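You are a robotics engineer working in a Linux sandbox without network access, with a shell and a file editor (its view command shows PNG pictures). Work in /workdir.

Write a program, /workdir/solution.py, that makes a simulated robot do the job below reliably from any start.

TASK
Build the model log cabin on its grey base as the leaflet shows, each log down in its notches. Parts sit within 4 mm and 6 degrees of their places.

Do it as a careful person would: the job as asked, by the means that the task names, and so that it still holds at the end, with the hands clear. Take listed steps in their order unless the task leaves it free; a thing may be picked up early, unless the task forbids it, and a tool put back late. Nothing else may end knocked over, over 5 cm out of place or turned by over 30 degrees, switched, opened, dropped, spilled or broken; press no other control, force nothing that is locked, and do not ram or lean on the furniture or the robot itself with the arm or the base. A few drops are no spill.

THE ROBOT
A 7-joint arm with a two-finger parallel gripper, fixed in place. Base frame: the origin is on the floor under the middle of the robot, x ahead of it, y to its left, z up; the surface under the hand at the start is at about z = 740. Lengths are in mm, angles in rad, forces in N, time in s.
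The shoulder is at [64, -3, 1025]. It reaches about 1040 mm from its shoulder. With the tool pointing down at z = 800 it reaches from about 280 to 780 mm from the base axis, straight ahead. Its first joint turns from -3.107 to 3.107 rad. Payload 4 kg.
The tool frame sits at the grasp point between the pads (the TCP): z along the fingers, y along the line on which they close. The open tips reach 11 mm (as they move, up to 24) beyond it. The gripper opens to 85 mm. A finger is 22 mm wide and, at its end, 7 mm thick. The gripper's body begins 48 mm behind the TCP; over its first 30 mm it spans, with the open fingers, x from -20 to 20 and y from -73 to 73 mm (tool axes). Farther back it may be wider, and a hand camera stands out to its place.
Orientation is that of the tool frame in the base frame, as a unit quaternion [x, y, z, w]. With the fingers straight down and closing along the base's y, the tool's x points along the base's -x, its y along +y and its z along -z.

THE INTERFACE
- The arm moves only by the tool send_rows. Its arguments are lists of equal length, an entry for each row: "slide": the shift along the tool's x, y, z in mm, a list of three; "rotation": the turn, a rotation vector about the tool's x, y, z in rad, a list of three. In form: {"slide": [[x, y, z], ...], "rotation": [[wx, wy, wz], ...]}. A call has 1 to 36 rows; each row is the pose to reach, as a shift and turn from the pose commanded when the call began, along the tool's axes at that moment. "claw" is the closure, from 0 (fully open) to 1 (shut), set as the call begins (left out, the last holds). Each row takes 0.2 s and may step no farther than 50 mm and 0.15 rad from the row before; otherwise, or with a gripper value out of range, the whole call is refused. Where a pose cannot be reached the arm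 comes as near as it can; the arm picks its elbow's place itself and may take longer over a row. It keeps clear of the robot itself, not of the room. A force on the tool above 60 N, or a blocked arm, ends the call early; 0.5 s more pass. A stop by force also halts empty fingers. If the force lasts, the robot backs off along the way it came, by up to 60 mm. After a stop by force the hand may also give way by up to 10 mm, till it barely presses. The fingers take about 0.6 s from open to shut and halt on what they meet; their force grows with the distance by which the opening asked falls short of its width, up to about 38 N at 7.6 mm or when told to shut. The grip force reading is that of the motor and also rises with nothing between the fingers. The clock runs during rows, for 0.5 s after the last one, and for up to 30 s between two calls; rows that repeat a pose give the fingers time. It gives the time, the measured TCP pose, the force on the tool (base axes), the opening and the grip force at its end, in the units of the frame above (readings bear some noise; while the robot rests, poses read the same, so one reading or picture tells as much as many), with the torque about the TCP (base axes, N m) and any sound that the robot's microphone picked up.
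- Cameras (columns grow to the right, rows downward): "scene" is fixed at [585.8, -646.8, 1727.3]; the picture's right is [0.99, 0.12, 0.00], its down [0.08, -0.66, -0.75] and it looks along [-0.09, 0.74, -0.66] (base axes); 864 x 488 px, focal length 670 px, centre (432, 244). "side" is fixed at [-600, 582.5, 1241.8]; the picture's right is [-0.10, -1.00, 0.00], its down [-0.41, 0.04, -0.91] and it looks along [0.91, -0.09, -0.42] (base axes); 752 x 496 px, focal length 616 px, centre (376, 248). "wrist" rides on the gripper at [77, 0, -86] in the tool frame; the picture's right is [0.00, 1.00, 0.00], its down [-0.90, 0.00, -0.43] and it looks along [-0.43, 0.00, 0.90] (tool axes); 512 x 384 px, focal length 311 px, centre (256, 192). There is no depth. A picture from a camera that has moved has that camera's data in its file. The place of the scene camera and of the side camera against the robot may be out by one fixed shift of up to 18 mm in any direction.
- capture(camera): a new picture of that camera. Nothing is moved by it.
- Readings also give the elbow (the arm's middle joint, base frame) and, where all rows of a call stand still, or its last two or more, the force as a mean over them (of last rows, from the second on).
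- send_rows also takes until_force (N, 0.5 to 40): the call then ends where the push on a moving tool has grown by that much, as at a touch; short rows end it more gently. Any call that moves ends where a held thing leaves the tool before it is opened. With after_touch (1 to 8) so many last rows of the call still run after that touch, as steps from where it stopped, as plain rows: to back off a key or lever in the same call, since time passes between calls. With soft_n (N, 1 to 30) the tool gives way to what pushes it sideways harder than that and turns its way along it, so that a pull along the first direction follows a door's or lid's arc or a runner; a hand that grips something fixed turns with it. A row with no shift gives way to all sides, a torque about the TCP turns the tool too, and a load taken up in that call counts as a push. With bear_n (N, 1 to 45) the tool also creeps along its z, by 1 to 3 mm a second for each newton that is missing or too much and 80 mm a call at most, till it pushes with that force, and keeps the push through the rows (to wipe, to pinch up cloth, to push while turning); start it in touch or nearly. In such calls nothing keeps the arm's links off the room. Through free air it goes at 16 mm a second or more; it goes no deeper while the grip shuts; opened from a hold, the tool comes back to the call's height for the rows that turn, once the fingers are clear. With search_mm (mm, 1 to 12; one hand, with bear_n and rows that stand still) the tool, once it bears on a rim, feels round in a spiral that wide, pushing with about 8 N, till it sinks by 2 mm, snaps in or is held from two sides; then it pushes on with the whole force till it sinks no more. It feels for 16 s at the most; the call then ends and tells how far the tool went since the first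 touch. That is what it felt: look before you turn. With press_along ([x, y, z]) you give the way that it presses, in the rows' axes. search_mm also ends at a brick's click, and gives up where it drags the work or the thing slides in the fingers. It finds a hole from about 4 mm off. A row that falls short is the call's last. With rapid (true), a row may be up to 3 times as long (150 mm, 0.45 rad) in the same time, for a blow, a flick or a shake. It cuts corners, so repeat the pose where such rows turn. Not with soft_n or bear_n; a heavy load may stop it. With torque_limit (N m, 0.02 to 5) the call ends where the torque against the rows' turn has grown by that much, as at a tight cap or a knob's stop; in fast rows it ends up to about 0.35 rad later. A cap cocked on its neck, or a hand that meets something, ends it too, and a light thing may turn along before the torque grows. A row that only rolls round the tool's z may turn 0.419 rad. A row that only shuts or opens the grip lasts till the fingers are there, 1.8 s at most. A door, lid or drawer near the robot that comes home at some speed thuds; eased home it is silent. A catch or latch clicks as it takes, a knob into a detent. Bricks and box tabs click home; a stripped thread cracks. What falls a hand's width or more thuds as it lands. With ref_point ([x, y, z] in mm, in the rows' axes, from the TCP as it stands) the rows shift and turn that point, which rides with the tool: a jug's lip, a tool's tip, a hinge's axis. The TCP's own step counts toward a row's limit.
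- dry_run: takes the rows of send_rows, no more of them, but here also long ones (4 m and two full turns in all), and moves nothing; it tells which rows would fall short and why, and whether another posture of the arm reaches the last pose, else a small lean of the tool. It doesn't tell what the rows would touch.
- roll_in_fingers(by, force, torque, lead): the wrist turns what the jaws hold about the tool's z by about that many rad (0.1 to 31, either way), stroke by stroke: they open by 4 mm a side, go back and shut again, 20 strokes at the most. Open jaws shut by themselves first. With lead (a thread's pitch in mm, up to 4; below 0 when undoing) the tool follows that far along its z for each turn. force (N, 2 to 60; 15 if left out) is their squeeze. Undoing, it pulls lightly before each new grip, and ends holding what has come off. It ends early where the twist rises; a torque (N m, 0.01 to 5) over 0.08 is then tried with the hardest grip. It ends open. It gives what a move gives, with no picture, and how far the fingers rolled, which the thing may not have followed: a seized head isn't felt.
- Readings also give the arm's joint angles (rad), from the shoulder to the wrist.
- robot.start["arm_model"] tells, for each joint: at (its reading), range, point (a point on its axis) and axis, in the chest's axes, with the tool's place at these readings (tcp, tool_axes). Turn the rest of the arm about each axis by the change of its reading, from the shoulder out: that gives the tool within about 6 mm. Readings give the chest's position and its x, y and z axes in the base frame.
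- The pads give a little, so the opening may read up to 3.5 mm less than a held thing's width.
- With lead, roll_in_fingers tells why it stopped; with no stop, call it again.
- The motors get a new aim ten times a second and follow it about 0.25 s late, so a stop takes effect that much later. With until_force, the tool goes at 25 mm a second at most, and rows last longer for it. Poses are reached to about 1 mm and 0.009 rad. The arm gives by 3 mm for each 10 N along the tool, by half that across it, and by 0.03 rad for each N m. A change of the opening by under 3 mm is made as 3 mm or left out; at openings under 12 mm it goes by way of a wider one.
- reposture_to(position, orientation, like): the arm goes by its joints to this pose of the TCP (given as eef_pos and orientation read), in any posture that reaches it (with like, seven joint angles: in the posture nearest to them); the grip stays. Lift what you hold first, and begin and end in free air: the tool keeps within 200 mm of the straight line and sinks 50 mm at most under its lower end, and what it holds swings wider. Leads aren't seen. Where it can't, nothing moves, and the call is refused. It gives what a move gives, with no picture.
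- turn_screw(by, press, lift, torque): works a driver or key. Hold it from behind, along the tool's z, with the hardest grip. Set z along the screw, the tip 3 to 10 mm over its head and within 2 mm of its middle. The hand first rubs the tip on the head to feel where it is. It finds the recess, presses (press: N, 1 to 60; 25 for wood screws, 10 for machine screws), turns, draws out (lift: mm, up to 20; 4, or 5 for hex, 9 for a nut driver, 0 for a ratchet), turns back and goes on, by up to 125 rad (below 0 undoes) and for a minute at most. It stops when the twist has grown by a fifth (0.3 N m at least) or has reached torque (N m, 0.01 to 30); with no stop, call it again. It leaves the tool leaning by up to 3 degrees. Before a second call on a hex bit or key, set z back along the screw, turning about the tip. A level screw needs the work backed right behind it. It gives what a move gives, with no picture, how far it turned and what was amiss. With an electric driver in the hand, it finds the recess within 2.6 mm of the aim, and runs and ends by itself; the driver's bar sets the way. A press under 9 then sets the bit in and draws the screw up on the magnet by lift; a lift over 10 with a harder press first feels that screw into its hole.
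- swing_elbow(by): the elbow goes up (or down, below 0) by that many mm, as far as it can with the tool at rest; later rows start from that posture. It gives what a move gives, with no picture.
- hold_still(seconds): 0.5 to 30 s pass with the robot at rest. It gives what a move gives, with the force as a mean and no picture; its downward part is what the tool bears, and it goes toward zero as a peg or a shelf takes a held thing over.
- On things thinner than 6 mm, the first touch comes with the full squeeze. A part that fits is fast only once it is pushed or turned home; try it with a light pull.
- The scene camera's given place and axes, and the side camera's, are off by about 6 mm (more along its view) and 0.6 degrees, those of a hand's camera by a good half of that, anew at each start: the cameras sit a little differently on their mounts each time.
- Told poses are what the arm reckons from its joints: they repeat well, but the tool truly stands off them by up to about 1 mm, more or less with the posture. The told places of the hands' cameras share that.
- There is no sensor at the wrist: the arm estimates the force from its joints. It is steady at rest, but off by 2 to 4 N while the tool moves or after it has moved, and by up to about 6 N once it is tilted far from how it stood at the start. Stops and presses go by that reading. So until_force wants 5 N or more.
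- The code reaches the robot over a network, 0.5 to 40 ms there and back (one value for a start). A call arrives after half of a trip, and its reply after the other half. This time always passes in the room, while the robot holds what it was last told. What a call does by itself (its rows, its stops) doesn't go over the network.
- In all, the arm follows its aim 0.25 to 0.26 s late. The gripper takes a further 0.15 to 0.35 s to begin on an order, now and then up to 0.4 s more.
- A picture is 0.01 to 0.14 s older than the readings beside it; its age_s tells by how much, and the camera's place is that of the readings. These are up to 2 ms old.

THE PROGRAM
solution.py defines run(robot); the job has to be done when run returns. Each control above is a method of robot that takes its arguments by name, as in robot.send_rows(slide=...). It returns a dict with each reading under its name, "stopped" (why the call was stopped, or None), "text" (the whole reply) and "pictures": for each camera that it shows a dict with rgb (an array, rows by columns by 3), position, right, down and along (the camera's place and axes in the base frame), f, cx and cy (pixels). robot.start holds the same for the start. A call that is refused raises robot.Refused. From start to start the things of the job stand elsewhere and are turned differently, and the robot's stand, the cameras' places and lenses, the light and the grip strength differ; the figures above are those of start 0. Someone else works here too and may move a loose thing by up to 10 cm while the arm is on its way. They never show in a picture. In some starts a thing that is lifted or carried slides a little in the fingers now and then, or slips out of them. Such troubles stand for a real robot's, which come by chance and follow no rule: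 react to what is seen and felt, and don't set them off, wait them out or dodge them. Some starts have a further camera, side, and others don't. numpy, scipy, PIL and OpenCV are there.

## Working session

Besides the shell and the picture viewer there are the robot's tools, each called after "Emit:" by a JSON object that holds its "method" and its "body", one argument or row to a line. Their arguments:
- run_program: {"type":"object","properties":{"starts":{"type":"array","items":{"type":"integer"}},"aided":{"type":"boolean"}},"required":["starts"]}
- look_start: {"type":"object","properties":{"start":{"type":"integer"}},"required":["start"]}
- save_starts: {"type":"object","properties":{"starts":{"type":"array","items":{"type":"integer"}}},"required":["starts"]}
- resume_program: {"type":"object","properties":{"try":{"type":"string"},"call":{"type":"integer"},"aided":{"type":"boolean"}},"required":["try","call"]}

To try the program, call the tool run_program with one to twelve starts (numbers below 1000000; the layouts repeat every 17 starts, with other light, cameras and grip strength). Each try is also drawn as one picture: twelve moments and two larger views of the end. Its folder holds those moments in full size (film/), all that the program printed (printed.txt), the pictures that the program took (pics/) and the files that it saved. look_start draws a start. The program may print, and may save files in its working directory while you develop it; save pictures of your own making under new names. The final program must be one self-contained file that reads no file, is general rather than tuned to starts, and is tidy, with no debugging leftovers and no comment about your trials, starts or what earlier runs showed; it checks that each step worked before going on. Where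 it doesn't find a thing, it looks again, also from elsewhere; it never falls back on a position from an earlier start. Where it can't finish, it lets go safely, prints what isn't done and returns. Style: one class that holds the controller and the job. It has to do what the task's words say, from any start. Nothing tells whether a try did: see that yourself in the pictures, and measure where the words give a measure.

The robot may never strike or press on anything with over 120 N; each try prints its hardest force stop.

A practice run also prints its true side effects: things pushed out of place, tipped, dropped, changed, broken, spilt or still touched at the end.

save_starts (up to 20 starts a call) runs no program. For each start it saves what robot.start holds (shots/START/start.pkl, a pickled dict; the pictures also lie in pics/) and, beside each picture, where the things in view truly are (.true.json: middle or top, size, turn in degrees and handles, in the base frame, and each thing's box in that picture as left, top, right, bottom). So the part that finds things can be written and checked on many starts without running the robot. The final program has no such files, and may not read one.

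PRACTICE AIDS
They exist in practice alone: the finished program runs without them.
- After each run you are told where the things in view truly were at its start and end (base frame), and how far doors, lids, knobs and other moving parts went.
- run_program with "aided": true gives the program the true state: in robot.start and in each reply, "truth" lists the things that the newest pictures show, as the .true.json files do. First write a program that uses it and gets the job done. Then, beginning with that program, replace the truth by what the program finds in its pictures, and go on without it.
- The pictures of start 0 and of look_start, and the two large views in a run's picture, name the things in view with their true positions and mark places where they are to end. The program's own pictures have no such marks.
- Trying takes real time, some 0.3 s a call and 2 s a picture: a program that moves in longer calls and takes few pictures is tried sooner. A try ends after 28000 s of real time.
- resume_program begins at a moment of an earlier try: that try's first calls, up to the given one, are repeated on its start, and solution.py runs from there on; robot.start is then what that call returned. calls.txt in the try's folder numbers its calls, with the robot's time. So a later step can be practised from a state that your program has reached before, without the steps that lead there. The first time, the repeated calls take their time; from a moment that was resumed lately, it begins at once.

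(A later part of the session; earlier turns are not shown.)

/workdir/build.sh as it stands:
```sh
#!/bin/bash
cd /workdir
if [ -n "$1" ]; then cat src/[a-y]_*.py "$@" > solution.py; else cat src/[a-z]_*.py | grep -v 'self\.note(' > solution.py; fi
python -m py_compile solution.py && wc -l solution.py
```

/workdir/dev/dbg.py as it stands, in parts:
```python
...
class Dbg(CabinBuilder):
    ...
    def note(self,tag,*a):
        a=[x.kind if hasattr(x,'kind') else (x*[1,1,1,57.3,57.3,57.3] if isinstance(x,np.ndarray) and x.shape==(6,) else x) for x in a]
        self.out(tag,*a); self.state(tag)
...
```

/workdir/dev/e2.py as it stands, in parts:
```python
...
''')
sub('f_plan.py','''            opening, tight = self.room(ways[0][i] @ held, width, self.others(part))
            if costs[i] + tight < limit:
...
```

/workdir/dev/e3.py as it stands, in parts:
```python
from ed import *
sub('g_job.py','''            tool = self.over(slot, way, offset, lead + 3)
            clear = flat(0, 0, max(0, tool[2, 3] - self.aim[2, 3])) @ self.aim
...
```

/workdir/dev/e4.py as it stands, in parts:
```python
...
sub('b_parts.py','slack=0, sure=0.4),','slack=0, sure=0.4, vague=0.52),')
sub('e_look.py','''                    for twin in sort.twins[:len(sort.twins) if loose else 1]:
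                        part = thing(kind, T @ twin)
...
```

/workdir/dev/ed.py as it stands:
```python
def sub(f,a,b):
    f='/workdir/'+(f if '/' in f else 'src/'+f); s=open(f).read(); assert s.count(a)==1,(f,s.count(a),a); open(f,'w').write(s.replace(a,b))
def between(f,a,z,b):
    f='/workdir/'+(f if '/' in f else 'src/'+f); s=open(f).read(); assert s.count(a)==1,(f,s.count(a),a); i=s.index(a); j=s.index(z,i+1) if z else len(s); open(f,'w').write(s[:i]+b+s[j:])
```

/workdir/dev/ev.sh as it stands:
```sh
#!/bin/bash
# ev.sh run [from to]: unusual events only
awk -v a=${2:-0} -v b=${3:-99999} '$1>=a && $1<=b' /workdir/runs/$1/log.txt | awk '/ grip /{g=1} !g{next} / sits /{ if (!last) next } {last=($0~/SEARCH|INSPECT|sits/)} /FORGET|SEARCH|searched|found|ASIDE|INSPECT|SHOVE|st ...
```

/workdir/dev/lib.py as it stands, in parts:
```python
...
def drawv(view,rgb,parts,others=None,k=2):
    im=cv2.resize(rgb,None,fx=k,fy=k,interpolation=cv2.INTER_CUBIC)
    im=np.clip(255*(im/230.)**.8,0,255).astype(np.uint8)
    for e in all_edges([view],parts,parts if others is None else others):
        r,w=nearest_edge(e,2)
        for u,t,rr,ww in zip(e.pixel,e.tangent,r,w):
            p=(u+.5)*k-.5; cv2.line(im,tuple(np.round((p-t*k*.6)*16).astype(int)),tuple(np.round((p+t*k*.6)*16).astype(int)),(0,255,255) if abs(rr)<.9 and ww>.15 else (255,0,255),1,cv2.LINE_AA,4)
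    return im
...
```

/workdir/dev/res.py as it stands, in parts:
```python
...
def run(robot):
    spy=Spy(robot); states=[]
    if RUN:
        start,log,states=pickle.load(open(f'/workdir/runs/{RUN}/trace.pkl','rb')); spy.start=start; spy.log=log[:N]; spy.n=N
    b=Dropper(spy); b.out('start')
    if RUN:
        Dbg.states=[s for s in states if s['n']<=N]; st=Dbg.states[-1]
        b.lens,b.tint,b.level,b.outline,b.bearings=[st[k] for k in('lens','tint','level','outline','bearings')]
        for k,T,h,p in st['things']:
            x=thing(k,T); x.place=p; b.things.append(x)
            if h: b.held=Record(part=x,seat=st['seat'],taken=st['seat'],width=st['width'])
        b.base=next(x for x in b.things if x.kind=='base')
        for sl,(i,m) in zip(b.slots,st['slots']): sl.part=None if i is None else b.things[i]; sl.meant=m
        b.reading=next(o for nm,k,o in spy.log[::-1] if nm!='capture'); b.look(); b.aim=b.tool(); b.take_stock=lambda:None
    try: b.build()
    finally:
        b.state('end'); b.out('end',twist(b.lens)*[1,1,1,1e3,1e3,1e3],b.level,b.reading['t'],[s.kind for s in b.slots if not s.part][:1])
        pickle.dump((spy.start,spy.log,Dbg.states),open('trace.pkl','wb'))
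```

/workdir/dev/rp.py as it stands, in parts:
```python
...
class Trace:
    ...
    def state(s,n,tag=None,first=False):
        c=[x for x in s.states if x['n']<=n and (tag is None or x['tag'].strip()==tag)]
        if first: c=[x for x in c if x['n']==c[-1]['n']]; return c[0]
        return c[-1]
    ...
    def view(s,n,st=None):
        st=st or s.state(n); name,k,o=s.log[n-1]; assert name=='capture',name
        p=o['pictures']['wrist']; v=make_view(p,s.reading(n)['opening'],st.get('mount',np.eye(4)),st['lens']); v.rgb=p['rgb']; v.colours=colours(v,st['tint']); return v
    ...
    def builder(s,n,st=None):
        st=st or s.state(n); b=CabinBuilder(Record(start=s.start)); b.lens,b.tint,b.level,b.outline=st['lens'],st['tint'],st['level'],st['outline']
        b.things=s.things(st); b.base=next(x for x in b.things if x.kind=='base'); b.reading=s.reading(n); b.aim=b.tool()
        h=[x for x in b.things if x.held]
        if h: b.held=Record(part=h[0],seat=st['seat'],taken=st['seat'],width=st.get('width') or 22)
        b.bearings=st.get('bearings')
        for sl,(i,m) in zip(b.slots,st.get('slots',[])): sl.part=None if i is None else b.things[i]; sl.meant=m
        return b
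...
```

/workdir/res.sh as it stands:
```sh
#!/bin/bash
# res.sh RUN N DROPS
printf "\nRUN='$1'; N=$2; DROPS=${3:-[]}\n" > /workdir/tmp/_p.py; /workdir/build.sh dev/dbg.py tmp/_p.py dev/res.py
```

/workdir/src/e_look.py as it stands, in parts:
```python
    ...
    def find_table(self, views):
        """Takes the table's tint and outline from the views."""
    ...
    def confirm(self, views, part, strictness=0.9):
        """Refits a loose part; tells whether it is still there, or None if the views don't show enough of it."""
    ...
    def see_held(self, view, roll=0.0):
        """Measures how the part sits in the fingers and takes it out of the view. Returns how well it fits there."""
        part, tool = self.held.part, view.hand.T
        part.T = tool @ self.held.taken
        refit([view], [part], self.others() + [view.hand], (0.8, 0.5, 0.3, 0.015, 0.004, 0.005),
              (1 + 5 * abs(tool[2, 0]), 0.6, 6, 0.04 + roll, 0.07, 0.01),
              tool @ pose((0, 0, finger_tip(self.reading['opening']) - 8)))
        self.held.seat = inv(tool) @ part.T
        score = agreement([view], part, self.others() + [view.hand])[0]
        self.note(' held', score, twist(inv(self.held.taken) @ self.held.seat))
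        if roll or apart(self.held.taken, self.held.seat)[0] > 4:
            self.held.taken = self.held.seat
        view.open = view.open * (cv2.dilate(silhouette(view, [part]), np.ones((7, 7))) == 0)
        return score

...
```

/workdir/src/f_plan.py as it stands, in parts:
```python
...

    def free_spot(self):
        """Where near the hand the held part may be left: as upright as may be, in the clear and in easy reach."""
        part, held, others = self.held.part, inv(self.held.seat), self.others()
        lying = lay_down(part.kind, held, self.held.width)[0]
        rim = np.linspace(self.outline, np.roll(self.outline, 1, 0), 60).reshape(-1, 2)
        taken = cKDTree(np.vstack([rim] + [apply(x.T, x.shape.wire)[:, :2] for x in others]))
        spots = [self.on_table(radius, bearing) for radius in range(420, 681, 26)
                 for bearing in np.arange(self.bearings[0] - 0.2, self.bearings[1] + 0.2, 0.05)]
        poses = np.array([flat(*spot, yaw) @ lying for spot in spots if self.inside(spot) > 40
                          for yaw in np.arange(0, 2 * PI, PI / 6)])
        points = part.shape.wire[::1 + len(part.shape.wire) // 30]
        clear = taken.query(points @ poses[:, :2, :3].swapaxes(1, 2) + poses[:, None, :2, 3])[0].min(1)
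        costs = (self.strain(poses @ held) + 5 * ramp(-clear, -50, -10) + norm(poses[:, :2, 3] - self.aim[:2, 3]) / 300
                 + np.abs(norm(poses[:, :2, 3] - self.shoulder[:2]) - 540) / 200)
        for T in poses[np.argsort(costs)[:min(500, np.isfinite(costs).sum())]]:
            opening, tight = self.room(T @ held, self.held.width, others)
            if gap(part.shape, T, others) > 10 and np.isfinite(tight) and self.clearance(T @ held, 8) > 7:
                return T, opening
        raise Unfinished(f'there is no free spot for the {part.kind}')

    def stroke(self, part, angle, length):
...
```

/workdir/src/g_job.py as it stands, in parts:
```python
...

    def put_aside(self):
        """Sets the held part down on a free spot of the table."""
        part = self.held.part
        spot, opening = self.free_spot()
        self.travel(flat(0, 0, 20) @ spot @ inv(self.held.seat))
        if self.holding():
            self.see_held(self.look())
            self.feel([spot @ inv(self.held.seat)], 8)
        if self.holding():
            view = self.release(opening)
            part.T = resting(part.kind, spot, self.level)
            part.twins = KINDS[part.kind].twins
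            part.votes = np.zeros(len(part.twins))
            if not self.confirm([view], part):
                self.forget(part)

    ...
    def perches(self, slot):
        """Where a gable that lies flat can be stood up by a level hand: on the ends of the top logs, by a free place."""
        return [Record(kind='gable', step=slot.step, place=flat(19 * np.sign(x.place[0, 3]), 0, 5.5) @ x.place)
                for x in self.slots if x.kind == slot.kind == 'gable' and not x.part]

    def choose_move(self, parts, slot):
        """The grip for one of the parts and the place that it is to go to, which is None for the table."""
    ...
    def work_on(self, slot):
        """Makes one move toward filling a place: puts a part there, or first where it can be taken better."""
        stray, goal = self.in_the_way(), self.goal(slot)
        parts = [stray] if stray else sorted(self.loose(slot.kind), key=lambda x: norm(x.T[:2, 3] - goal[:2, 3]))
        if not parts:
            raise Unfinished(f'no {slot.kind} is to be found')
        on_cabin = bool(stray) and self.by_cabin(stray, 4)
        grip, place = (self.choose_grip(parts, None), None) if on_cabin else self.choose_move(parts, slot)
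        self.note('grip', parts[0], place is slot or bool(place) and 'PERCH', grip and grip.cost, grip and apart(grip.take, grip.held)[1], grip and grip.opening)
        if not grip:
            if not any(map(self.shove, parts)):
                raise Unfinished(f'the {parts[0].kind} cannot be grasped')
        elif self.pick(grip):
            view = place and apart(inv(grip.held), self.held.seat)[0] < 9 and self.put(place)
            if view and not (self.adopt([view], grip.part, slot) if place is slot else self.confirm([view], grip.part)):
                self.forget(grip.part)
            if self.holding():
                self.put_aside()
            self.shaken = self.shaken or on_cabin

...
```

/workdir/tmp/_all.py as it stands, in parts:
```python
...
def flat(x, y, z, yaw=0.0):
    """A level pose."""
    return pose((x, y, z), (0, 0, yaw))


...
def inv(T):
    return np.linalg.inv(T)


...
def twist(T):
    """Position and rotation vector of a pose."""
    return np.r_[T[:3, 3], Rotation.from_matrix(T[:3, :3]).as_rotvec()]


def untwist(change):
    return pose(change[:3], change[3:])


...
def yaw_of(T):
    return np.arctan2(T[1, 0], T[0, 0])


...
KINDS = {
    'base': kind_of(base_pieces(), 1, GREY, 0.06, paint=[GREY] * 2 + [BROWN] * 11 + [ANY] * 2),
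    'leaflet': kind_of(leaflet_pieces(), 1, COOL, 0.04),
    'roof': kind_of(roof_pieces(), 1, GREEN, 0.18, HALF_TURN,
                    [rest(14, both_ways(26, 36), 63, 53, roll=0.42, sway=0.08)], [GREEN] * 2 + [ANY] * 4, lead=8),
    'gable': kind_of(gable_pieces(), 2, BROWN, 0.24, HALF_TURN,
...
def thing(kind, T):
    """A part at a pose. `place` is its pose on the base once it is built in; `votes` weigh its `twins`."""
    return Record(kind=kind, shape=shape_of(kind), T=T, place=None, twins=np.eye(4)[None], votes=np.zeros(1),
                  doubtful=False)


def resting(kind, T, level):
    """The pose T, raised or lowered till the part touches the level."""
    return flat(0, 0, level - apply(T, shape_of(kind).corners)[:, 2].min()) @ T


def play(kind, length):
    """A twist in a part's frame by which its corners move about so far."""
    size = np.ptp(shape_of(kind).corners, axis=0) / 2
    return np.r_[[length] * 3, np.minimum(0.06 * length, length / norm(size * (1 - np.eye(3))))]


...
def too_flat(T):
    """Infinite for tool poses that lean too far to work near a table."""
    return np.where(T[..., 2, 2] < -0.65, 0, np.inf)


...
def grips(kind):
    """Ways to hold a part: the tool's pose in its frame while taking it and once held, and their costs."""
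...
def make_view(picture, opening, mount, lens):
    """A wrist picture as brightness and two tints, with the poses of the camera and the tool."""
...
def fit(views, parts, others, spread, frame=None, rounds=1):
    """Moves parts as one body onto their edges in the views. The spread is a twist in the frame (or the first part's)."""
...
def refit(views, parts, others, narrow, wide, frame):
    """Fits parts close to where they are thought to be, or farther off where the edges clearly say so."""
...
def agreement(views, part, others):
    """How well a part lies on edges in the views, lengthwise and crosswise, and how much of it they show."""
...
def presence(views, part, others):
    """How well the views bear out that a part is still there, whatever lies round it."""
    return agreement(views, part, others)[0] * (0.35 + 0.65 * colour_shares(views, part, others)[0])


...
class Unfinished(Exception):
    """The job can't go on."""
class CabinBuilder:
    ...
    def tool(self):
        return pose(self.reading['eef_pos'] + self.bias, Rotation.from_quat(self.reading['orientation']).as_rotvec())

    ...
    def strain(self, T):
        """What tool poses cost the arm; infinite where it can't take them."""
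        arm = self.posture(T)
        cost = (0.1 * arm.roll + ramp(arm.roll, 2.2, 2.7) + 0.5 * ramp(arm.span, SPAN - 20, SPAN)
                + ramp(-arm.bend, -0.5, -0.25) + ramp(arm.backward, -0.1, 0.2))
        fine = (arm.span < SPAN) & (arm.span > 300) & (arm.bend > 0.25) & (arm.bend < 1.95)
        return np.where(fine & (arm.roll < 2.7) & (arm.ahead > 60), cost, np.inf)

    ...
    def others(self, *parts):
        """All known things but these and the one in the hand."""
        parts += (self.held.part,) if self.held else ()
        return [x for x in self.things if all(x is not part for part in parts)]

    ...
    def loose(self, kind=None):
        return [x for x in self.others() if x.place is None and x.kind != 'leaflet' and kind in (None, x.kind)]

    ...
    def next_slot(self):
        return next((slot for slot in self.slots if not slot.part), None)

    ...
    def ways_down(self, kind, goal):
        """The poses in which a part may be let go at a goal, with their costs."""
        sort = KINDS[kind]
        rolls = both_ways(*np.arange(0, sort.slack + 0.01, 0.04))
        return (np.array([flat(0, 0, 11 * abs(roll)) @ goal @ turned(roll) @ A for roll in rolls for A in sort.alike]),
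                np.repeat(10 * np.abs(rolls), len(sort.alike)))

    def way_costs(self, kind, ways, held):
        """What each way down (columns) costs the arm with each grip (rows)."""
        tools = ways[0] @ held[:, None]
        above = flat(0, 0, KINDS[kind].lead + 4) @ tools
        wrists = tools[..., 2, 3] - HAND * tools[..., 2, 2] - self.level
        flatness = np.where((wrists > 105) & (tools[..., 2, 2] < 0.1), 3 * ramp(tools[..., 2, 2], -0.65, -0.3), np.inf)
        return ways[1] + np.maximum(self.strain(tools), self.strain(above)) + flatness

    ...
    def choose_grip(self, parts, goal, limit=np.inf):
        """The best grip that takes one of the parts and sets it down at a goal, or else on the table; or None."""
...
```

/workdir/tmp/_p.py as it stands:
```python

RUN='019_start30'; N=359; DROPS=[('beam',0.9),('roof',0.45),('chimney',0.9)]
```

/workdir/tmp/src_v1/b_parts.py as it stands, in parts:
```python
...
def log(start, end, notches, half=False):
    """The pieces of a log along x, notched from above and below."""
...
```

```bash
cd /workdir/dev; ./ev.sh 025_start30
```

```text
369 DROP beam [465.25 413.48 911.02]
371 FORGET beam [480.79 428.69 911.02]
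381 SEARCH 4 ['beam']
381 found beam 0.19 [318.5 293.22 745.27] [-0. 0.06 1. ]
381 searched []
381 INSPECT
415 DROP roof [377.88 608.45 898.06]
417 FORGET roof [402.02 579.94 897.97]
426 SEARCH 4 ['roof']
426 searched ['roof']
481 SEARCH 27 ['roof']
481 searched ['roof']
551 SEARCH 33 ['roof']
551 searched ['roof']
551 INSPECT
561 FORGET beam [481.75 428.71 872.91]
561 FORGET gable [436.36 481.88 829.94]
561 FORGET long log [518.72 460.14 818.88]
561 FORGET cross log [436.82 482.02 807.94]
569 SEARCH 4 ['roof', 'gable', 'long log', 'cross log', 'beam']
569 found roof 0.49 [479.25 547.95 790.47] [-0.48 -0. 0.88]
569 found beam 0.17 [483.4 426.03 860.79] [-0.18 0.07 0.98]
569 searched ['gable', 'long log', 'cross log']
577 SEARCH 4 ['gable', 'long log', 'cross log']
577 searched ['gable', 'long log', 'cross log']
585 SEARCH 4 ['gable', 'long log', 'cross log']
585 searched ['gable', 'long log', 'cross log']
640 SEARCH 27 ['gable', 'long log', 'cross log']
640 searched ['gable', 'long log', 'cross log']
710 SEARCH 33 ['gable', 'long log', 'cross log']
710 searched ['gable', 'long log', 'cross log']
710 INSPECT
775 SEARCH 27 ['gable', 'long log', 'cross log']
775 searched ['gable', 'long log', 'cross log']
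845 SEARCH 33 ['gable', 'long log', 'cross log']
845 searched ['gable', 'long log', 'cross log']
845 grip roof False 0.96 0.0 24
854 ASIDE
915 SEARCH 27 ['gable', 'long log', 'cross log']
915 searched ['gable', 'long log', 'cross log']
986 SEARCH 33 ['gable', 'long log', 'cross log']
986 searched ['gable', 'long log', 'cross log']
986 INSPECT
1051 SEARCH 27 ['gable', 'long log', 'cross log']
1051 searched ['gable', 'long log', 'cross log']
1121 SEARCH 33 ['gable', 'long log', 'cross log']
1121 searched ['gable', 'long log', 'cross log']
1121 grip beam False 0.13 0.0 22
1124 FORGET beam [482.8 426.64 860.58]
1134 SEARCH 4 ['gable', 'long log', 'cross log', 'beam']
1134 found gable 0.34 [438.8 477.7 835.91] [-0. 1. 0.06]
1134 found beam 0.43 [506.21 399.39 867.66] [-0.2 0.08 0.98]
1134 searched ['long log', 'cross log']
1189 SEARCH 27 ['long log', 'cross log']
1189 searched ['long log']
1259 SEARCH 33 ['long log']
1259 searched []
1259 grip beam False 0.14 0.0 22
1268 ASIDE
1275 INSPECT
1284 grip gable False 8.02 0.0 71
1292 ASIDE
1298 INSPECT
1306 grip gable PERCH 5.68 0.0 71
1325 FORGET gable [423.89 497.46 838.13]
1335 SEARCH 4 ['gable']
1335 found gable 0.49 [358.34 658.28 750.98] [-0.02 0.99 -0.11]
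1335 searched []
1335 grip gable False 9.35 0.0 71
1343 ASIDE
1349 grip gable False 8.11 0.0 71
1357 ASIDE
1363 grip gable False 8.02 0.0 71
1371 ASIDE
1377 FORGET gable [-33.14 538.42 750.13]
1386 SEARCH 4 ['gable']
1386 searched ['gable']
1443 SEARCH 27 ['gable']
1443 searched ['gable']
1513 SEARCH 33 ['gable']
1513 searched ['gable']
1514 end [-1.93 -1.29 1.5 -3. -0.8 0.26] 739.13 2516.2 ['gable']
```

```bash
cd /workdir/dev; awk '$1>=1298 && $1<=1378' ../runs/025_start30/log.txt | grep -v -E 'tried|elbow' | cut -c1-170 | head -70; python - <<'E'
from rp import *
t=Trace('025_start30')
print([(i,t.log[i-1][0][:4]) for i in range(1312,1327)])
E
```

```text
1298 2086s  confirm gable True [580.92 166.39 750.14] [ 0.8   0.01  1.77  0.02  0.19 -0.02] 0.42
1298 2086s INSPECT
1306 2093s  cabin [-0.13 -0.02  0.44 -0.09  0.03 -0.01] 0.44 4813
1306 2094s sits gable 0.5 [ 0.6   0.76  0.37  0.04 -0.17  0.57] 0.59
1306 2094s grip gable PERCH 5.68 0.0 71
1313 2102s    send None err [-0.03  0.47  0.32 -0.01  0.06 -0.22] F [-1.6, -3.8, -1.0] open 62.0
1315 2103s  held 0.19 [-0.    0.03  0.03  0.04  0.03 -0.01]
1318 2112s  held 0.2 [ 0.04  0.03  0.02 -0.03 -0.05 -0.01]
1318 2113s  cabin [ 0.56  0.32  1.02  0.01 -0.03  0.23] 0.43 476
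1320 2115s  held 0.21 [ 0.02  0.03  0.01  0.01  0.01 -0.03]
1320 2115s  cabin [-0.64 -0.68  1.1  -0.01 -0.04 -0.38] 0.43 386
1322 2117s  held 0.22 [ 0.02  0.03 -0.    0.   -0.02 -0.02]
1322 2117s  down 0.0 0.0 0.98 1.02 1.17
1325 2120s  confirm gable False [423.89 497.46 838.13] [ 0.  0.  0.  0. -0. -0.] 0.0
1325 2120s FORGET gable [423.89 497.46 838.13]
1335 2131s SEARCH 4 ['gable']
1335 2133s  cabin [ 0.13  0.23  0.77 -0.08 -0.04  0.1 ] 0.44 4535
1335 2134s sits gable 0.14 [-0.08 -0.32  0.12 -0.7  -0.06  0.17] 0.34
1335 2171s found gable 0.49 [358.34 658.28 750.98] [-0.02  0.99 -0.11]
1335 2171s searched []
1335 2172s grip gable False 9.35 0.0 71
1341 2183s    send None err [ 1.1  -0.66 -0.94 -0.06 -0.08 -0.06] F [-0.9, -1.5, 1.8] open 61.2
1343 2185s  held 0.5 [-1.08  1.13  0.12 -0.5   0.13  1.16]
1343 2185s ASIDE
1345 2189s  held 0.49 [-0.   -0.01 -0.01 -0.08  0.04  0.01]
1349 2191s  confirm gable True [ 64.94 639.65 750.13] [-0.62  0.    2.47  0.02 -0.2  -0.  ] 0.4
1349 2193s grip gable False 8.11 0.0 71
1355 2198s    send None err [ 0.31 -0.26  0.41 -0.06 -0.03 -0.  ] F [-1.3, -0.8, 0.9] open 61.6
1357 2200s  held 0.51 [0.14 0.5  0.14 2.8  0.06 0.34]
1357 2200s ASIDE
1359 2203s  held 0.44 [-0.01 -0.02  0.08  1.7   0.04  0.4 ]
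1363 2206s  confirm gable True [ -8.12 543.64 750.1 ] [-0.26 -0.03  2.03  0.03 -0.08  0.01] 0.35
1363 2207s grip gable False 8.02 0.0 71
1369 2211s    send None err [ 0.47  0.26 -0.11 -0.12  0.03  0.06] F [-1.3, -1.3, 0.1] open 62.0
1371 2212s  held 0.44 [-0.27  0.58  0.22  3.53  0.18  0.3 ]
1371 2212s ASIDE
1373 2214s  held 0.44 [-0.36  0.53  0.2   3.4   0.16  0.39]
1375 2216s     heard: thud
1377 2217s  confirm gable False [-33.14 538.42 750.13] [0. 0. 0. 0. 0. 0.] 0.0
1377 2217s FORGET gable [-33.14 538.42 750.13]
[(1312, 'send'), (1313, 'send'), (1314, 'send'), (1315, 'capt'), (1316, 'send'), (1317, 'send'), (1318, 'capt'), (1319, 'send'), (1320, 'capt'), (1321, 'send'), (1322, 'capt'), (1323, 'send'), (1324, 'send'), (1325, 'capt'), (1326, 'send')]
```

```bash
cd /workdir/dev; python rp.py 025_start30 1.1 1312 1315 1322 1325 2>&1 | tail -1; python rp.py 025_start30 1.1 1311 1315 1322 1325 2>&1 | tail -1;  python - <<'E'
from rp import *
t=Trace('025_start30')
for n in (1335,1349,1363):
    st=t.state(n,'grip'); b=t.builder(n,st); slot=b.next_slot(); p=b.loose('gable')[0]
    print(n,p.T.round(2)[:3],[ (x.kind,x.T[:3,3].round()) for x in b.loose()])
    for perch in b.perches(slot):
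        goal=b.goal(perch); table=grips('gable'); alike=KINDS['gable'].alike
        tools=p.T@alike[:,None]@table.take; first=table.cost+b.strain(tools)+too_flat(tools)
        w=b.way_costs('gable',b.ways_down('gable',goal),table.held).min(1)
        print(np.isfinite(first).sum(),np.isfinite(w).sum(),np.isfinite(first+w).sum(), (first+w).min(), b.choose_grip([p],goal))
E
```

```text
AssertionError: send_rows
1335 [[ -1.    -0.02   0.02 358.34]
 [  0.02   0.11   0.99 658.28]
 [ -0.02   0.99  -0.11 750.98]] [('chimney', array([621., 354., 760.])), ('roof', array([193., 534., 740.])), ('beam', array([525., 241., 745.])), ('gable', array([358., 658., 751.]))]
14 2764 14 5.391369732388291 None
1349 [[ -0.87  -0.    -0.5   64.94]
 [ -0.5    0.     0.87 639.65]
 [ -0.     1.    -0.   750.13]] [('chimney', array([621., 354., 760.])), ('roof', array([193., 534., 740.])), ('beam', array([525., 241., 745.])), ('gable', array([ 65., 640., 750.]))]
48 2764 48 3.1922192342806808 None
1363 [[ -0.    -0.    -1.    -8.12]
 [ -1.     0.     0.   543.64]
 [  0.     1.    -0.   750.1 ]] [('chimney', array([621., 354., 760.])), ('roof', array([193., 534., 740.])), ('beam', array([525., 241., 745.])), ('gable', array([ -8., 544., 750.]))]
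23 2764 23 3.1025935662359925 None
```

View /workdir/tmp/o.png

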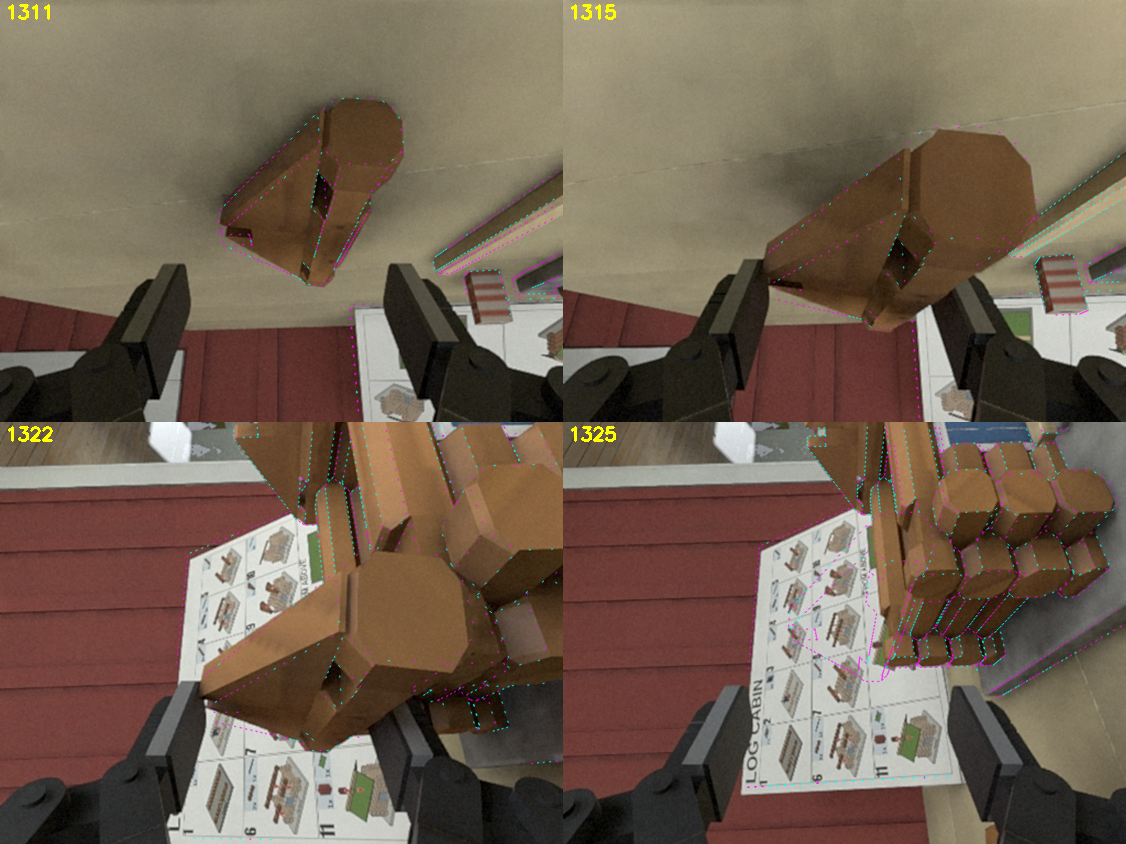

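```bash
cd /workdir/dev; python - <<'E'
from rp import *
t=Trace('025_start30'); ims=[]
for n in (1315,1322):
    st=t.state(n,'held'); b=t.builder(n,st); v=t.view(n,st); p=b.held.part; tool=v.hand.T; F=[]
    T0=tool@b.held.seat; rng=np.random.default_rng(0)
    for k in range(40):
        p.T=T0@untwist(rng.normal(size=6)*[3,3,2,.08,.03,.08]*(k>0)); fit([v],[p],b.others()+[v.hand],play('gable',3),rounds=1)
        F.append((agreement([v],p,b.others()+[v.hand])[0],p.T))
    F.sort(key=lambda f:-f[0])
    for a,T in F[:3]: print(n,round(a,2),twist(inv(T0)@T)*[1,1,1,57,57,57])
    p.T=F[0][1]; ims.append(drawv(v,v.rgb,[p],[p,v.hand],1.3))
    print((inv(b.held.seat)).round(2)[:3])
for n in (1298,1311):
    st=t.state(n); b=t.builder(n,st); 
    p=b.loose('gable')[0]; print(p.T[:3].round(2))
st=t.state(1311); b=t.builder(1311,st); V=[t.view(i,st) for i in (1309,1311) if t.log[i-1][0]=='capture']; p=b.loose('gable')[0]; T0=p.T; F=[]
print(agreement(V,p,b.others())[0])
for k in range(40):
        p.T=T0@untwist(rng.normal(size=6)*[3,3,2,.08,.03,.08]*(k>0)); fit(V,[p],b.others(),play('gable',3),rounds=1)
        F.append((agreement(V,p,b.others())[0],p.T))
F.sort(key=lambda f:-f[0])
for a,T in F[:3]: print(len(V),round(a,2),twist(inv(T0)@T)*[1,1,1,57,57,57])
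cv2.imwrite('../tmp/o.png',np.hstack(ims)[...,::-1])
E
```

```text
1315 0.53 [-0.41  1.37  0.04  6.63 -0.61  0.1 ]
1315 0.5 [-0.53  1.54  0.16  6.87 -0.4   0.1 ]
1315 0.5 [-0.27  1.12  0.18  6.27 -0.91  0.04]
[[ -0.77   0.     0.64 -12.6 ]
 [ -0.64  -0.    -0.77  14.98]
 [  0.    -1.     0.    19.45]]
1322 0.55 [-0.76  1.28 -0.12  6.48 -0.36 -0.13]
1322 0.55 [-0.83  1.18  0.17  6.23 -0.68 -0.35]
1322 0.55 [-1.2   1.23  0.1   6.24 -0.56 -0.43]
[[ -0.77   0.     0.64 -12.62]
 [ -0.64  -0.    -0.77  14.95]
 [  0.    -1.     0.    19.46]]
[[  0.86   0.     0.5  580.92]
 [  0.5   -0.    -0.86 166.39]
 [ -0.     1.    -0.   750.14]]
[[  0.86   0.     0.5  580.92]
 [  0.5   -0.    -0.86 166.39]
 [ -0.     1.    -0.   750.14]]
0.28641926259058303
2 0.57 [-0.33  0.79 -0.49  6.22  0.12  0.07]
2 0.57 [-0.17  0.75 -0.5   6.31  0.15  0.17]
2 0.57 [-0.37  0.81 -0.49  6.26  0.1   0.08]
```

View /workdir/tmp/o.png

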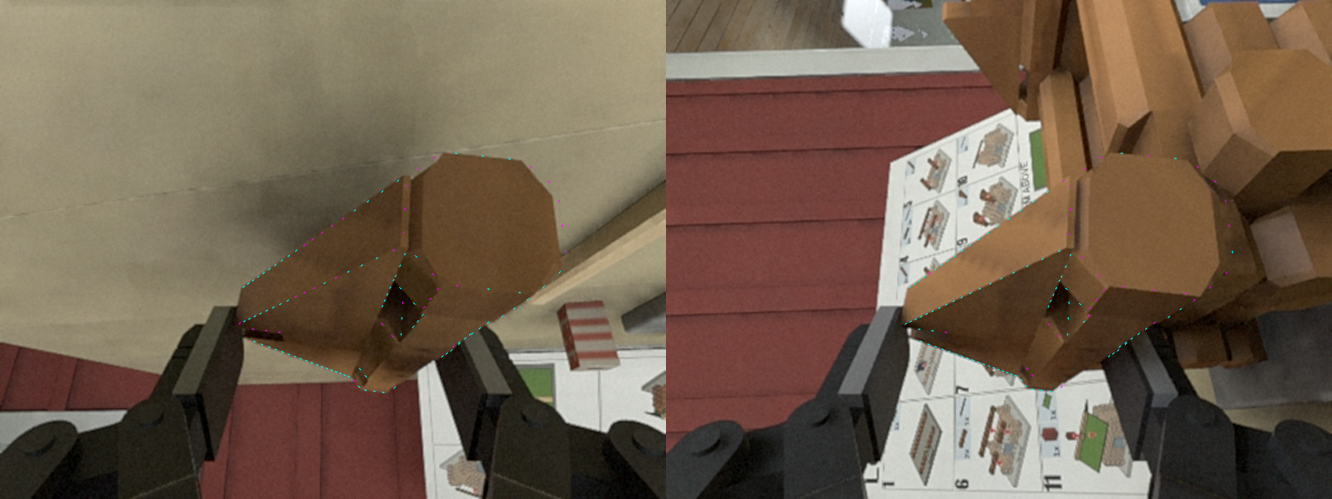

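```bash
cd /workdir/dev; python - <<'E'
from ed import *
sub('e_look.py',"0.04 + roll, 0.07, 0.01),","0.04 + roll, 0.07, self.held.width / 1500),")
sub('f_plan.py','''    def free_spot(self):
        """Where near the hand the held part may be left: as upright as may be, in the clear and in easy reach."""''','''    def free_spots(self):
        """Yields where near the hand the held part may be left: as upright as may be, clear and in easy reach."""''')
sub('f_plan.py','''                return T, opening
        raise Unfinished(f'there is no free spot for the {part.kind}')
''','''                yield T, opening

    def free_spot(self, slot):
        """A pose and an opening to leave the held part with; if it is next, so that it can go on from there."""
        part, spots = self.held.part, list(itertools.islice(self.free_spots(), 0, 120, 5))
        if not spots:
            raise Unfinished(f'there is no free spot for the {part.kind}')
        onward = (spot for spot in spots if part.kind == slot.kind
                  and self.choose_move([thing(part.kind, spot[0])], slot)[1])
        return next(onward, spots[0])
''')
sub('g_job.py','''    def put_aside(self):''','''    def put_aside(self, slot):''')
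sub('g_job.py','''self.free_spot()''','''self.free_spot(slot)''')
sub('g_job.py','''self.put_aside()''','''self.put_aside(slot)''')
sub('g_job.py','''            part.T = resting(part.kind, spot, self.level)
''','''            part.T = resting(part.kind, spot, self.level)
            refit([view], [part], self.others(part), (1, 1, 0, 0, 0, 0.01), (3, 3, 0.5, 0.08, 0, 0.03),
                  flat(*part.T[:3, 3], yaw_of(part.T)))
            part.T = resting(part.kind, part.T, self.level)
''')
sub('dev/dbg.py','''    def put_aside(self):
        self.note('ASIDE'); return super().put_aside()''','''    def put_aside(self,slot):
        self.note('ASIDE'); return super().put_aside(slot)''')
sub('dev/res.py',"b.aim=b.tool(); b.take_stock=lambda:None","""b.aim=b.tool(); b.take_stock=lambda:None
        if RUN<'023':
            V=[]; op=85
            for nm,k,o in log[:60]:
                if nm!='capture': op=o['opening']
                elif 'wrist' in o['pictures'] and op>80: V.append(make_view(o['pictures']['wrist'],op,b.mount,b.lens))
            tint=b.tint; b.find_table(V[:24]); b.tint=tint""")
E
python - <<'E'
from rp import *
t=Trace('025_start30')
for n in (1343,1357):
    st=t.state(n,'ASIDE'); b=t.builder(n,st); slot=b.next_slot(); t0=time.time()
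    s=b.free_spot(slot); print(s[0][:3,3],yaw_of(s[0]),time.time()-t0, b.choose_move([thing('gable',s[0])],slot)[1] is not None)
# refit after put aside
n=1298; st=t.state(n); b=t.builder(n,st); p=b.loose('gable')[0]; v=t.view(n,st)
refit([v], [p], b.others(p), (1, 1, 0, 0, 0, 0.01), (3, 3, 0.5, 0.08, 0, 0.03), flat(*p.T[:3, 3], yaw_of(p.T))); p.T=resting('gable',p.T,b.level); print(p.T, b.confirm([v],p), presence([v],p,b.others(p)))
E
```

```text
[-69.11 547.51 750.13] -2.0943951023931957 3.9485526084899902 True
[-27.81 512.97 750.13] -1.5707963267948968 4.410233020782471 True
[[  0.86   0.04   0.5  580.58]
 [  0.5   -0.07  -0.86 166.76]
 [ -0.     1.    -0.08 750.61]
 [  0.     0.     0.     1.  ]] True 0.48196373205302817
```

```bash
cd /workdir; ./res.sh '' 0 "[('any',0.16,0.3,0.98)]*4"
```

```text
1847 solution.py
```

Emit:
{"method": "run_program", "body": {
  "starts": [10,2,3,6,7,12],
  "aided": true
}}

```text
start 10: the program ran to its end; ended at 978 s after 561 calls; force stops 0; side effects: none; picture: runs/026_start10/film.png
truly, at the start (base frame, mm): cabin base middle [388.0, 442.0, 752.0], turned 46.0 degrees; cabin door middle [349.0, 248.0, 767.0], turned -48.0 degrees; cross log middle [172.0, 434.0, 751.0], turned 46.0 degrees; cross log middle [113.0, 464.0, 751.0], turned 42.0 degrees; long log middle [398.0, 109.0, 751.0], turned 127.0 degrees; short log middle [721.0, 32.0, 751.0], turned -130.0 degrees; short log middle [556.0, -23.0, 751.0], turned -55.0 degrees; cross log middle [203.0, 555.0, 751.0], turned -44.0 degrees; cross log middle [78.0, 490.0, 751.0], turned 44.0 degrees; long log middle [472.0, 135.0, 751.0], turned -47.0 degrees; short log middle [625.0, 71.0, 751.0], turned -122.0 degrees; short log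 middle [797.0, 230.0, 751.0], turned -70.0 degrees; cross log middle [42.0, 569.0, 751.0], turned 59.0 degrees; cross log middle [-41.0, 671.0, 751.0], turned 64.0 degrees; long log middle [480.0, 207.0, 751.0], turned -41.0 degrees; long log middle [547.0, 218.0, 751.0], turned -40.0 degrees
truly, at the end (base frame, mm): cabin base middle [388.0, 442.0, 752.0], turned 46.0 degrees; cabin door middle [418.0, 412.0, 781.0], turned 47.0 degrees; cross log middle [335.0, 395.0, 765.0], turned 137.0 degrees; cross log middle [336.0, 396.0, 809.0], turned 136.0 degrees; long log middle [349.0, 480.0, 820.0], turned -133.0 degrees; short log middle [378.0, 371.0, 798.0], turned -133.0 degrees; short log middle [459.0, 457.0, 776.0], turned 47.0 degrees; cross log middle [432.0, 496.0, 765.0], turned -43.0 degrees; cross log middle [431.0, 498.0, 809.0], turned 137.0 degrees; long log middle [418.0, 414.0, 820.0], turned 47.0 degrees; short log middle [378.0, 370.0, 776.0], turned -133.0 degrees; short log middle [459.0, 457.0, 798.0], turned 46.0 degrees; cross log middle [335.0, 396.0, 787.0], turned 137.0 degrees; cross log middle [431.0, 498.0, 787.0], turned 137.0 degrees; long log middle [349.0, 479.0, 776.0], turned 47.0 degrees; long log middle [348.0, 480.0, 798.0], turned 47.0 degrees
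The cabin is built.

start 2: the program ran to its end; ended at 930 s after 532 calls; force stops 0; side effects: none; picture: runs/026_start2/film.png
truly, at the start (base frame, mm): cabin base middle [476.0, 360.0, 752.0], turned -36.0 degrees; cabin door middle [440.0, 175.0, 767.0], turned -72.0 degrees; cross log middle [216.0, 394.0, 751.0], turned -49.0 degrees; cross log middle [83.0, 380.0, 751.0], turned -47.0 degrees; long log middle [509.0, 5.0, 751.0], turned -57.0 degrees; short log middle [696.0, -146.0, 751.0], turned -140.0 degrees; short log middle [750.0, -31.0, 751.0], turned -159.0 degrees; cross log middle [358.0, 269.0, 751.0], turned 141.0 degrees; cross log middle [139.0, 488.0, 751.0], turned 39.0 degrees; long log middle [549.0, 58.0, 751.0], turned -39.0 degrees; short log middle [795.0, 119.0, 751.0], turned -164.0 degrees; short log middle [744.0, 258.0, 751.0], turned -40.0 degrees; cross log middle [80.0, 633.0, 751.0], turned 45.0 degrees; cross log middle [108.0, 560.0, 751.0], turned 38.0 degrees; long log middle [584.0, 89.0, 751.0], turned -45.0 degrees; long log middle [615.0, 140.0, 751.0], turned -34.0 degrees
truly, at the end (base frame, mm): cabin base middle [476.0, 360.0, 752.0], turned -36.0 degrees; cabin door middle [451.0, 327.0, 781.0], turned 144.0 degrees; cross log middle [537.0, 325.0, 765.0], turned -126.0 degrees; cross log middle [536.0, 325.0, 787.0], turned -126.0 degrees; long log middle [507.0, 405.0, 820.0], turned -36.0 degrees; short log middle [403.0, 362.0, 798.0], turned 144.0 degrees; short log middle [500.0, 292.0, 776.0], turned -36.0 degrees; cross log middle [423.0, 406.0, 765.0], turned -126.0 degrees; cross log middle [423.0, 407.0, 787.0], turned 55.0 degrees; long log middle [451.0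, 327.0, 820.0], turned -36.0 degrees; short log middle [404.0, 361.0, 776.0], turned 144.0 degrees; short log middle [499.0, 292.0, 798.0], turned -36.0 degrees; cross log middle [536.0, 325.0, 809.0], turned 54.0 degrees; cross log middle [422.0, 407.0, 809.0], turned 54.0 degrees; long log middle [507.0, 405.0, 798.0], turned -36.0 degrees; long log middle [507.0, 405.0, 776.0], turned -36.0 degrees
The cabin is built.

start 3: the program ran to its end; ended at 1068 s after 598 calls; force stops 0; side effects: none; picture: runs/026_start3/film.png
truly, at the start (base frame, mm): cabin base middle [709.0, 25.0, 752.0], turned -4.0 degrees; cabin door middle [528.0, -94.0, 767.0], turned -108.0 degrees; cross log middle [529.0, 166.0, 751.0], turned 0.0 degrees; cross log middle [541.0, 226.0, 751.0], turned 174.0 degrees; long log middle [450.0, -279.0, 751.0], turned -88.0 degrees; short log middle [485.0, -441.0, 751.0], turned -57.0 degrees; short log middle [614.0, -470.0, 751.0], turned -108.0 degrees; cross log middle [550.0, 281.0, 751.0], turned -8.0 degrees; cross log middle [548.0, 358.0, 751.0], turned 168.0 degrees; long log middle [503.0, -252.0, 751.0], turned -91.0 degrees; short log middle [724.0, -321.0, 751.0], turned 99.0 degrees; short log middle [499.0, -569.0, 751.0], turned 174.0 degrees; cross log middle [486.0, 529.0, 751.0], turned -46.0 degrees; cross log middle [625.0, 523.0, 751.0], turned -114.0 degrees; long log middle [578.0, -298.0, 751.0], turned -90.0 degrees; long log middle [627.0, -274.0, 751.0], turned -86.0 degrees
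truly, at the end (base frame, mm): cabin base middle [709.0, 25.0, 752.0], turned -4.0 degrees; cabin door middle [705.0, -17.0, 781.0], turned -4.0 degrees; cross log middle [639.0, 37.0, 765.0], turned 86.0 degrees; cross log middle [779.0, 26.0, 765.0], turned -94.0 degrees; long log middle [712.0, 78.0, 820.0], turned -4.0 degrees; short log middle [765.0, -22.0, 798.0], turned -5.0 degrees; short log middle [765.0, -21.0, 776.0], turned -5.0 degrees; cross log middle [640.0, 36.0, 787.0], turned 86.0 degrees; cross log middle [779.0, 25.0, 787.0], turned 86.0 degrees; long log middle [713.0, 78.0, 798.0], turned -4.0 degrees; short log middle [646.0, -12.0, 776.0], turned 176.0 degrees; short log middle [646.0, -13.0, 798.0], turned 176.0 degrees; cross log middle [778.0, 26.0, 809.0], turned -94.0 degrees; cross log middle [639.0, 36.0, 809.0], turned -94.0 degrees; long log middle [705.0, -17.0, 820.0], turned -4.0 degrees; long log middle [713.0, 79.0, 776.0], turned -4.0 degrees
The cabin is built.

start 6: the program ran to its end; ended at 1154 s after 657 calls; force stops 0; side effects: none; picture: runs/026_start6/film.png
truly, at the start (base frame, mm): cabin base middle [482.0, 495.0, 752.0], turned 134.0 degrees; cabin door middle [337.0, 282.0, 767.0], turned -40.0 degrees; cross log middle [333.0, 379.0, 751.0], turned 36.0 degrees; cross log middle [260.0, 449.0, 751.0], turned 14.0 degrees; long log middle [497.0, 72.0, 751.0], turned -49.0 degrees; short log middle [686.0, -9.0, 751.0], turned 28.0 degrees; short log middle [860.0, 121.0, 751.0], turned -167.0 degrees; cross log middle [158.0, 482.0, 751.0], turned 59.0 degrees; cross log middle [166.0, 570.0, 751.0], turned 47.0 degrees; long log middle [559.0, 149.0, 751.0], turned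 -37.0 degrees; short log middle [776.0, 192.0, 751.0], turned 33.0 degrees; short log middle [498.0, 293.0, 751.0], turned -129.0 degrees; cross log middle [110.0, 603.0, 751.0], turned 38.0 degrees; cross log middle [64.0, 713.0, 751.0], turned 51.0 degrees; long log middle [744.0, 372.0, 751.0], turned 138.0 degrees; long log middle [621.0, 183.0, 751.0], turned -45.0 degrees
truly, at the end (base frame, mm): cabin base middle [482.0, 495.0, 752.0], turned 134.0 degrees; cabin door middle [513.0, 523.0, 781.0], turned 134.0 degrees; cross log middle [527.0, 440.0, 765.0], turned 44.0 degrees; cross log middle [430.0, 541.0, 765.0], turned 44.0 degrees; long log middle [513.0, 522.0, 820.0], turned 135.0 degrees; short log middle [472.0, 566.0, 798.0], turned 135.0 degrees; short log middle [555.0, 481.0, 798.0], turned -46.0 degrees; cross log middle [528.0, 440.0, 787.0], turned 44.0 degrees; cross log middle [430.0, 540.0, 787.0], turned 44.0 degrees; long log middle [445.0, 456.0, 798.0], turned 135.0 degrees; short log middle [472.0, 567.0, 776.0], turned 134.0 degrees; short log middle [554.0, 481.0, 776.0], turned -46.0 degrees; cross log middle [528.0, 439.0, 809.0], turned 44.0 degrees; cross log middle [430.0, 539.0, 809.0], turned 45.0 degrees; long log middle [444.0, 455.0, 820.0], turned 135.0 degrees; long log middle [444.0, 457.0, 776.0], turned 134.0 degrees
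The cabin is built.

start 7: the program ran to its end; ended at 1303 s after 660 calls; force stops 0; side effects: none; picture: runs/026_start7/film.png
truly, at the start (base frame, mm): cabin base middle [570.0, 422.0, 752.0], turned -46.0 degrees; cabin door middle [443.0, 273.0, 767.0], turned -40.0 degrees; cross log middle [375.0, 467.0, 751.0], turned 43.0 degrees; cross log middle [316.0, 483.0, 751.0], turned 41.0 degrees; long log middle [614.0, 51.0, 751.0], turned -46.0 degrees; short log middle [725.0, -61.0, 751.0], turned 153.0 degrees; short log middle [842.0, -51.0, 751.0], turned 7.0 degrees; cross log middle [280.0, 522.0, 751.0], turned 50.0 degrees; cross log middle [305.0, 616.0, 751.0], turned 41.0 degrees; long log middle [636.0, 107.0, 751.0], turned -45.0 degrees; short log middle [842.0, 75.0, 751.0], turned 154.0 degrees; short log middle [794.0, 30.0, 751.0], turned 158.0 degrees; cross log middle [168.0, 620.0, 751.0], turned 26.0 degrees; cross log middle [92.0, 690.0, 751.0], turned 62.0 degrees; long log middle [650.0, 163.0, 751.0], turned -50.0 degrees; long log middle [718.0, 191.0, 751.0], turned -48.0 degrees
truly, at the end (base frame, mm): cabin base middle [570.0, 422.0, 752.0], turned -46.0 degrees; cabin door middle [540.0, 393.0, 781.0], turned -46.0 degrees; cross log middle [527.0, 477.0, 765.0], turned 44.0 degrees; cross log middle [623.0, 376.0, 765.0], turned 43.0 degrees; long log middle [609.0, 460.0, 798.0], turned -46.0 degrees; short log middle [499.0, 436.0, 776.0], turned 133.0 degrees; short log middle [581.0, 351.0, 798.0], turned -47.0 degrees; cross log middle [526.0, 477.0, 787.0], turned 44.0 degrees; cross log middle [623.0, 376.0, 787.0], turned 44.0 degrees; long log middle [609.0, 459.0, 820.0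], turned -46.0 degrees; short log middle [581.0, 350.0, 776.0], turned -46.0 degrees; short log middle [499.0, 436.0, 798.0], turned 134.0 degrees; cross log middle [526.0, 477.0, 809.0], turned 44.0 degrees; cross log middle [622.0, 376.0, 809.0], turned 43.0 degrees; long log middle [609.0, 460.0, 776.0], turned 134.0 degrees; long log middle [539.0, 393.0, 820.0], turned -46.0 degrees
The cabin is built.

start 12: the program ran to its end; ended at 1067 s after 587 calls; force stops 0; side effects: none; picture: runs/026_start12/film.png
truly, at the start (base frame, mm): cabin base middle [509.0, 446.0, 752.0], turned -47.0 degrees; cabin door middle [435.0, 332.0, 767.0], turned -61.0 degrees; cross log middle [299.0, 485.0, 751.0], turned 41.0 degrees; cross log middle [275.0, 534.0, 751.0], turned 41.0 degrees; long log middle [545.0, 118.0, 751.0], turned -45.0 degrees; short log middle [654.0, 8.0, 751.0], turned -59.0 degrees; short log middle [761.0, 88.0, 751.0], turned -150.0 degrees; cross log middle [222.0, 558.0, 751.0], turned 47.0 degrees; cross log middle [162.0, 570.0, 751.0], turned 45.0 degrees; long log middle [575.0, 168.0, 751.0], turned -43.0 degrees; short log middle [763.0, 12.0, 751.0], turned 34.0 degrees; short log middle [737.0, 414.0, 751.0], turned 5.0 degrees; cross log middle [134.0, 639.0, 751.0], turned 51.0 degrees; cross log middle [77.0, 659.0, 751.0], turned -134.0 degrees; long log middle [633.0, 197.0, 751.0], turned -36.0 degrees; long log middle [698.0, 240.0, 751.0], turned 139.0 degrees
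truly, at the end (base frame, mm): cabin base middle [509.0, 446.0, 752.0], turned -47.0 degrees; cabin door middle [479.0, 417.0, 781.0], turned -46.0 degrees; cross log middle [466.0, 501.0, 765.0], turned 43.0 degrees; cross log middle [562.0, 399.0, 765.0], turned 43.0 degrees; long log middle [479.0, 417.0, 820.0], turned 133.0 degrees; short log middle [438.0, 461.0, 798.0], turned 133.0 degrees; short log middle [520.0, 374.0, 776.0], turned -47.0 degrees; cross log middle [466.0, 500.0, 787.0], turned 43.0 degrees; cross log middle [562.0, 399.0, 787.0], turned 43.0 degrees; long log middle [549.0, 482.0, 798.0], turned 133.0 degrees; short log middle [520.0, 374.0, 798.0], turned -47.0 degrees; short log middle [438.0, 460.0, 776.0], turned 133.0 degrees; cross log middle [466.0, 501.0, 809.0], turned 43.0 degrees; cross log middle [562.0, 399.0, 809.0], turned -137.0 degrees; long log middle [549.0, 482.0, 776.0], turned 134.0 degrees; long log middle [549.0, 483.0, 820.0], turned -47.0 degrees
The cabin is built.
```

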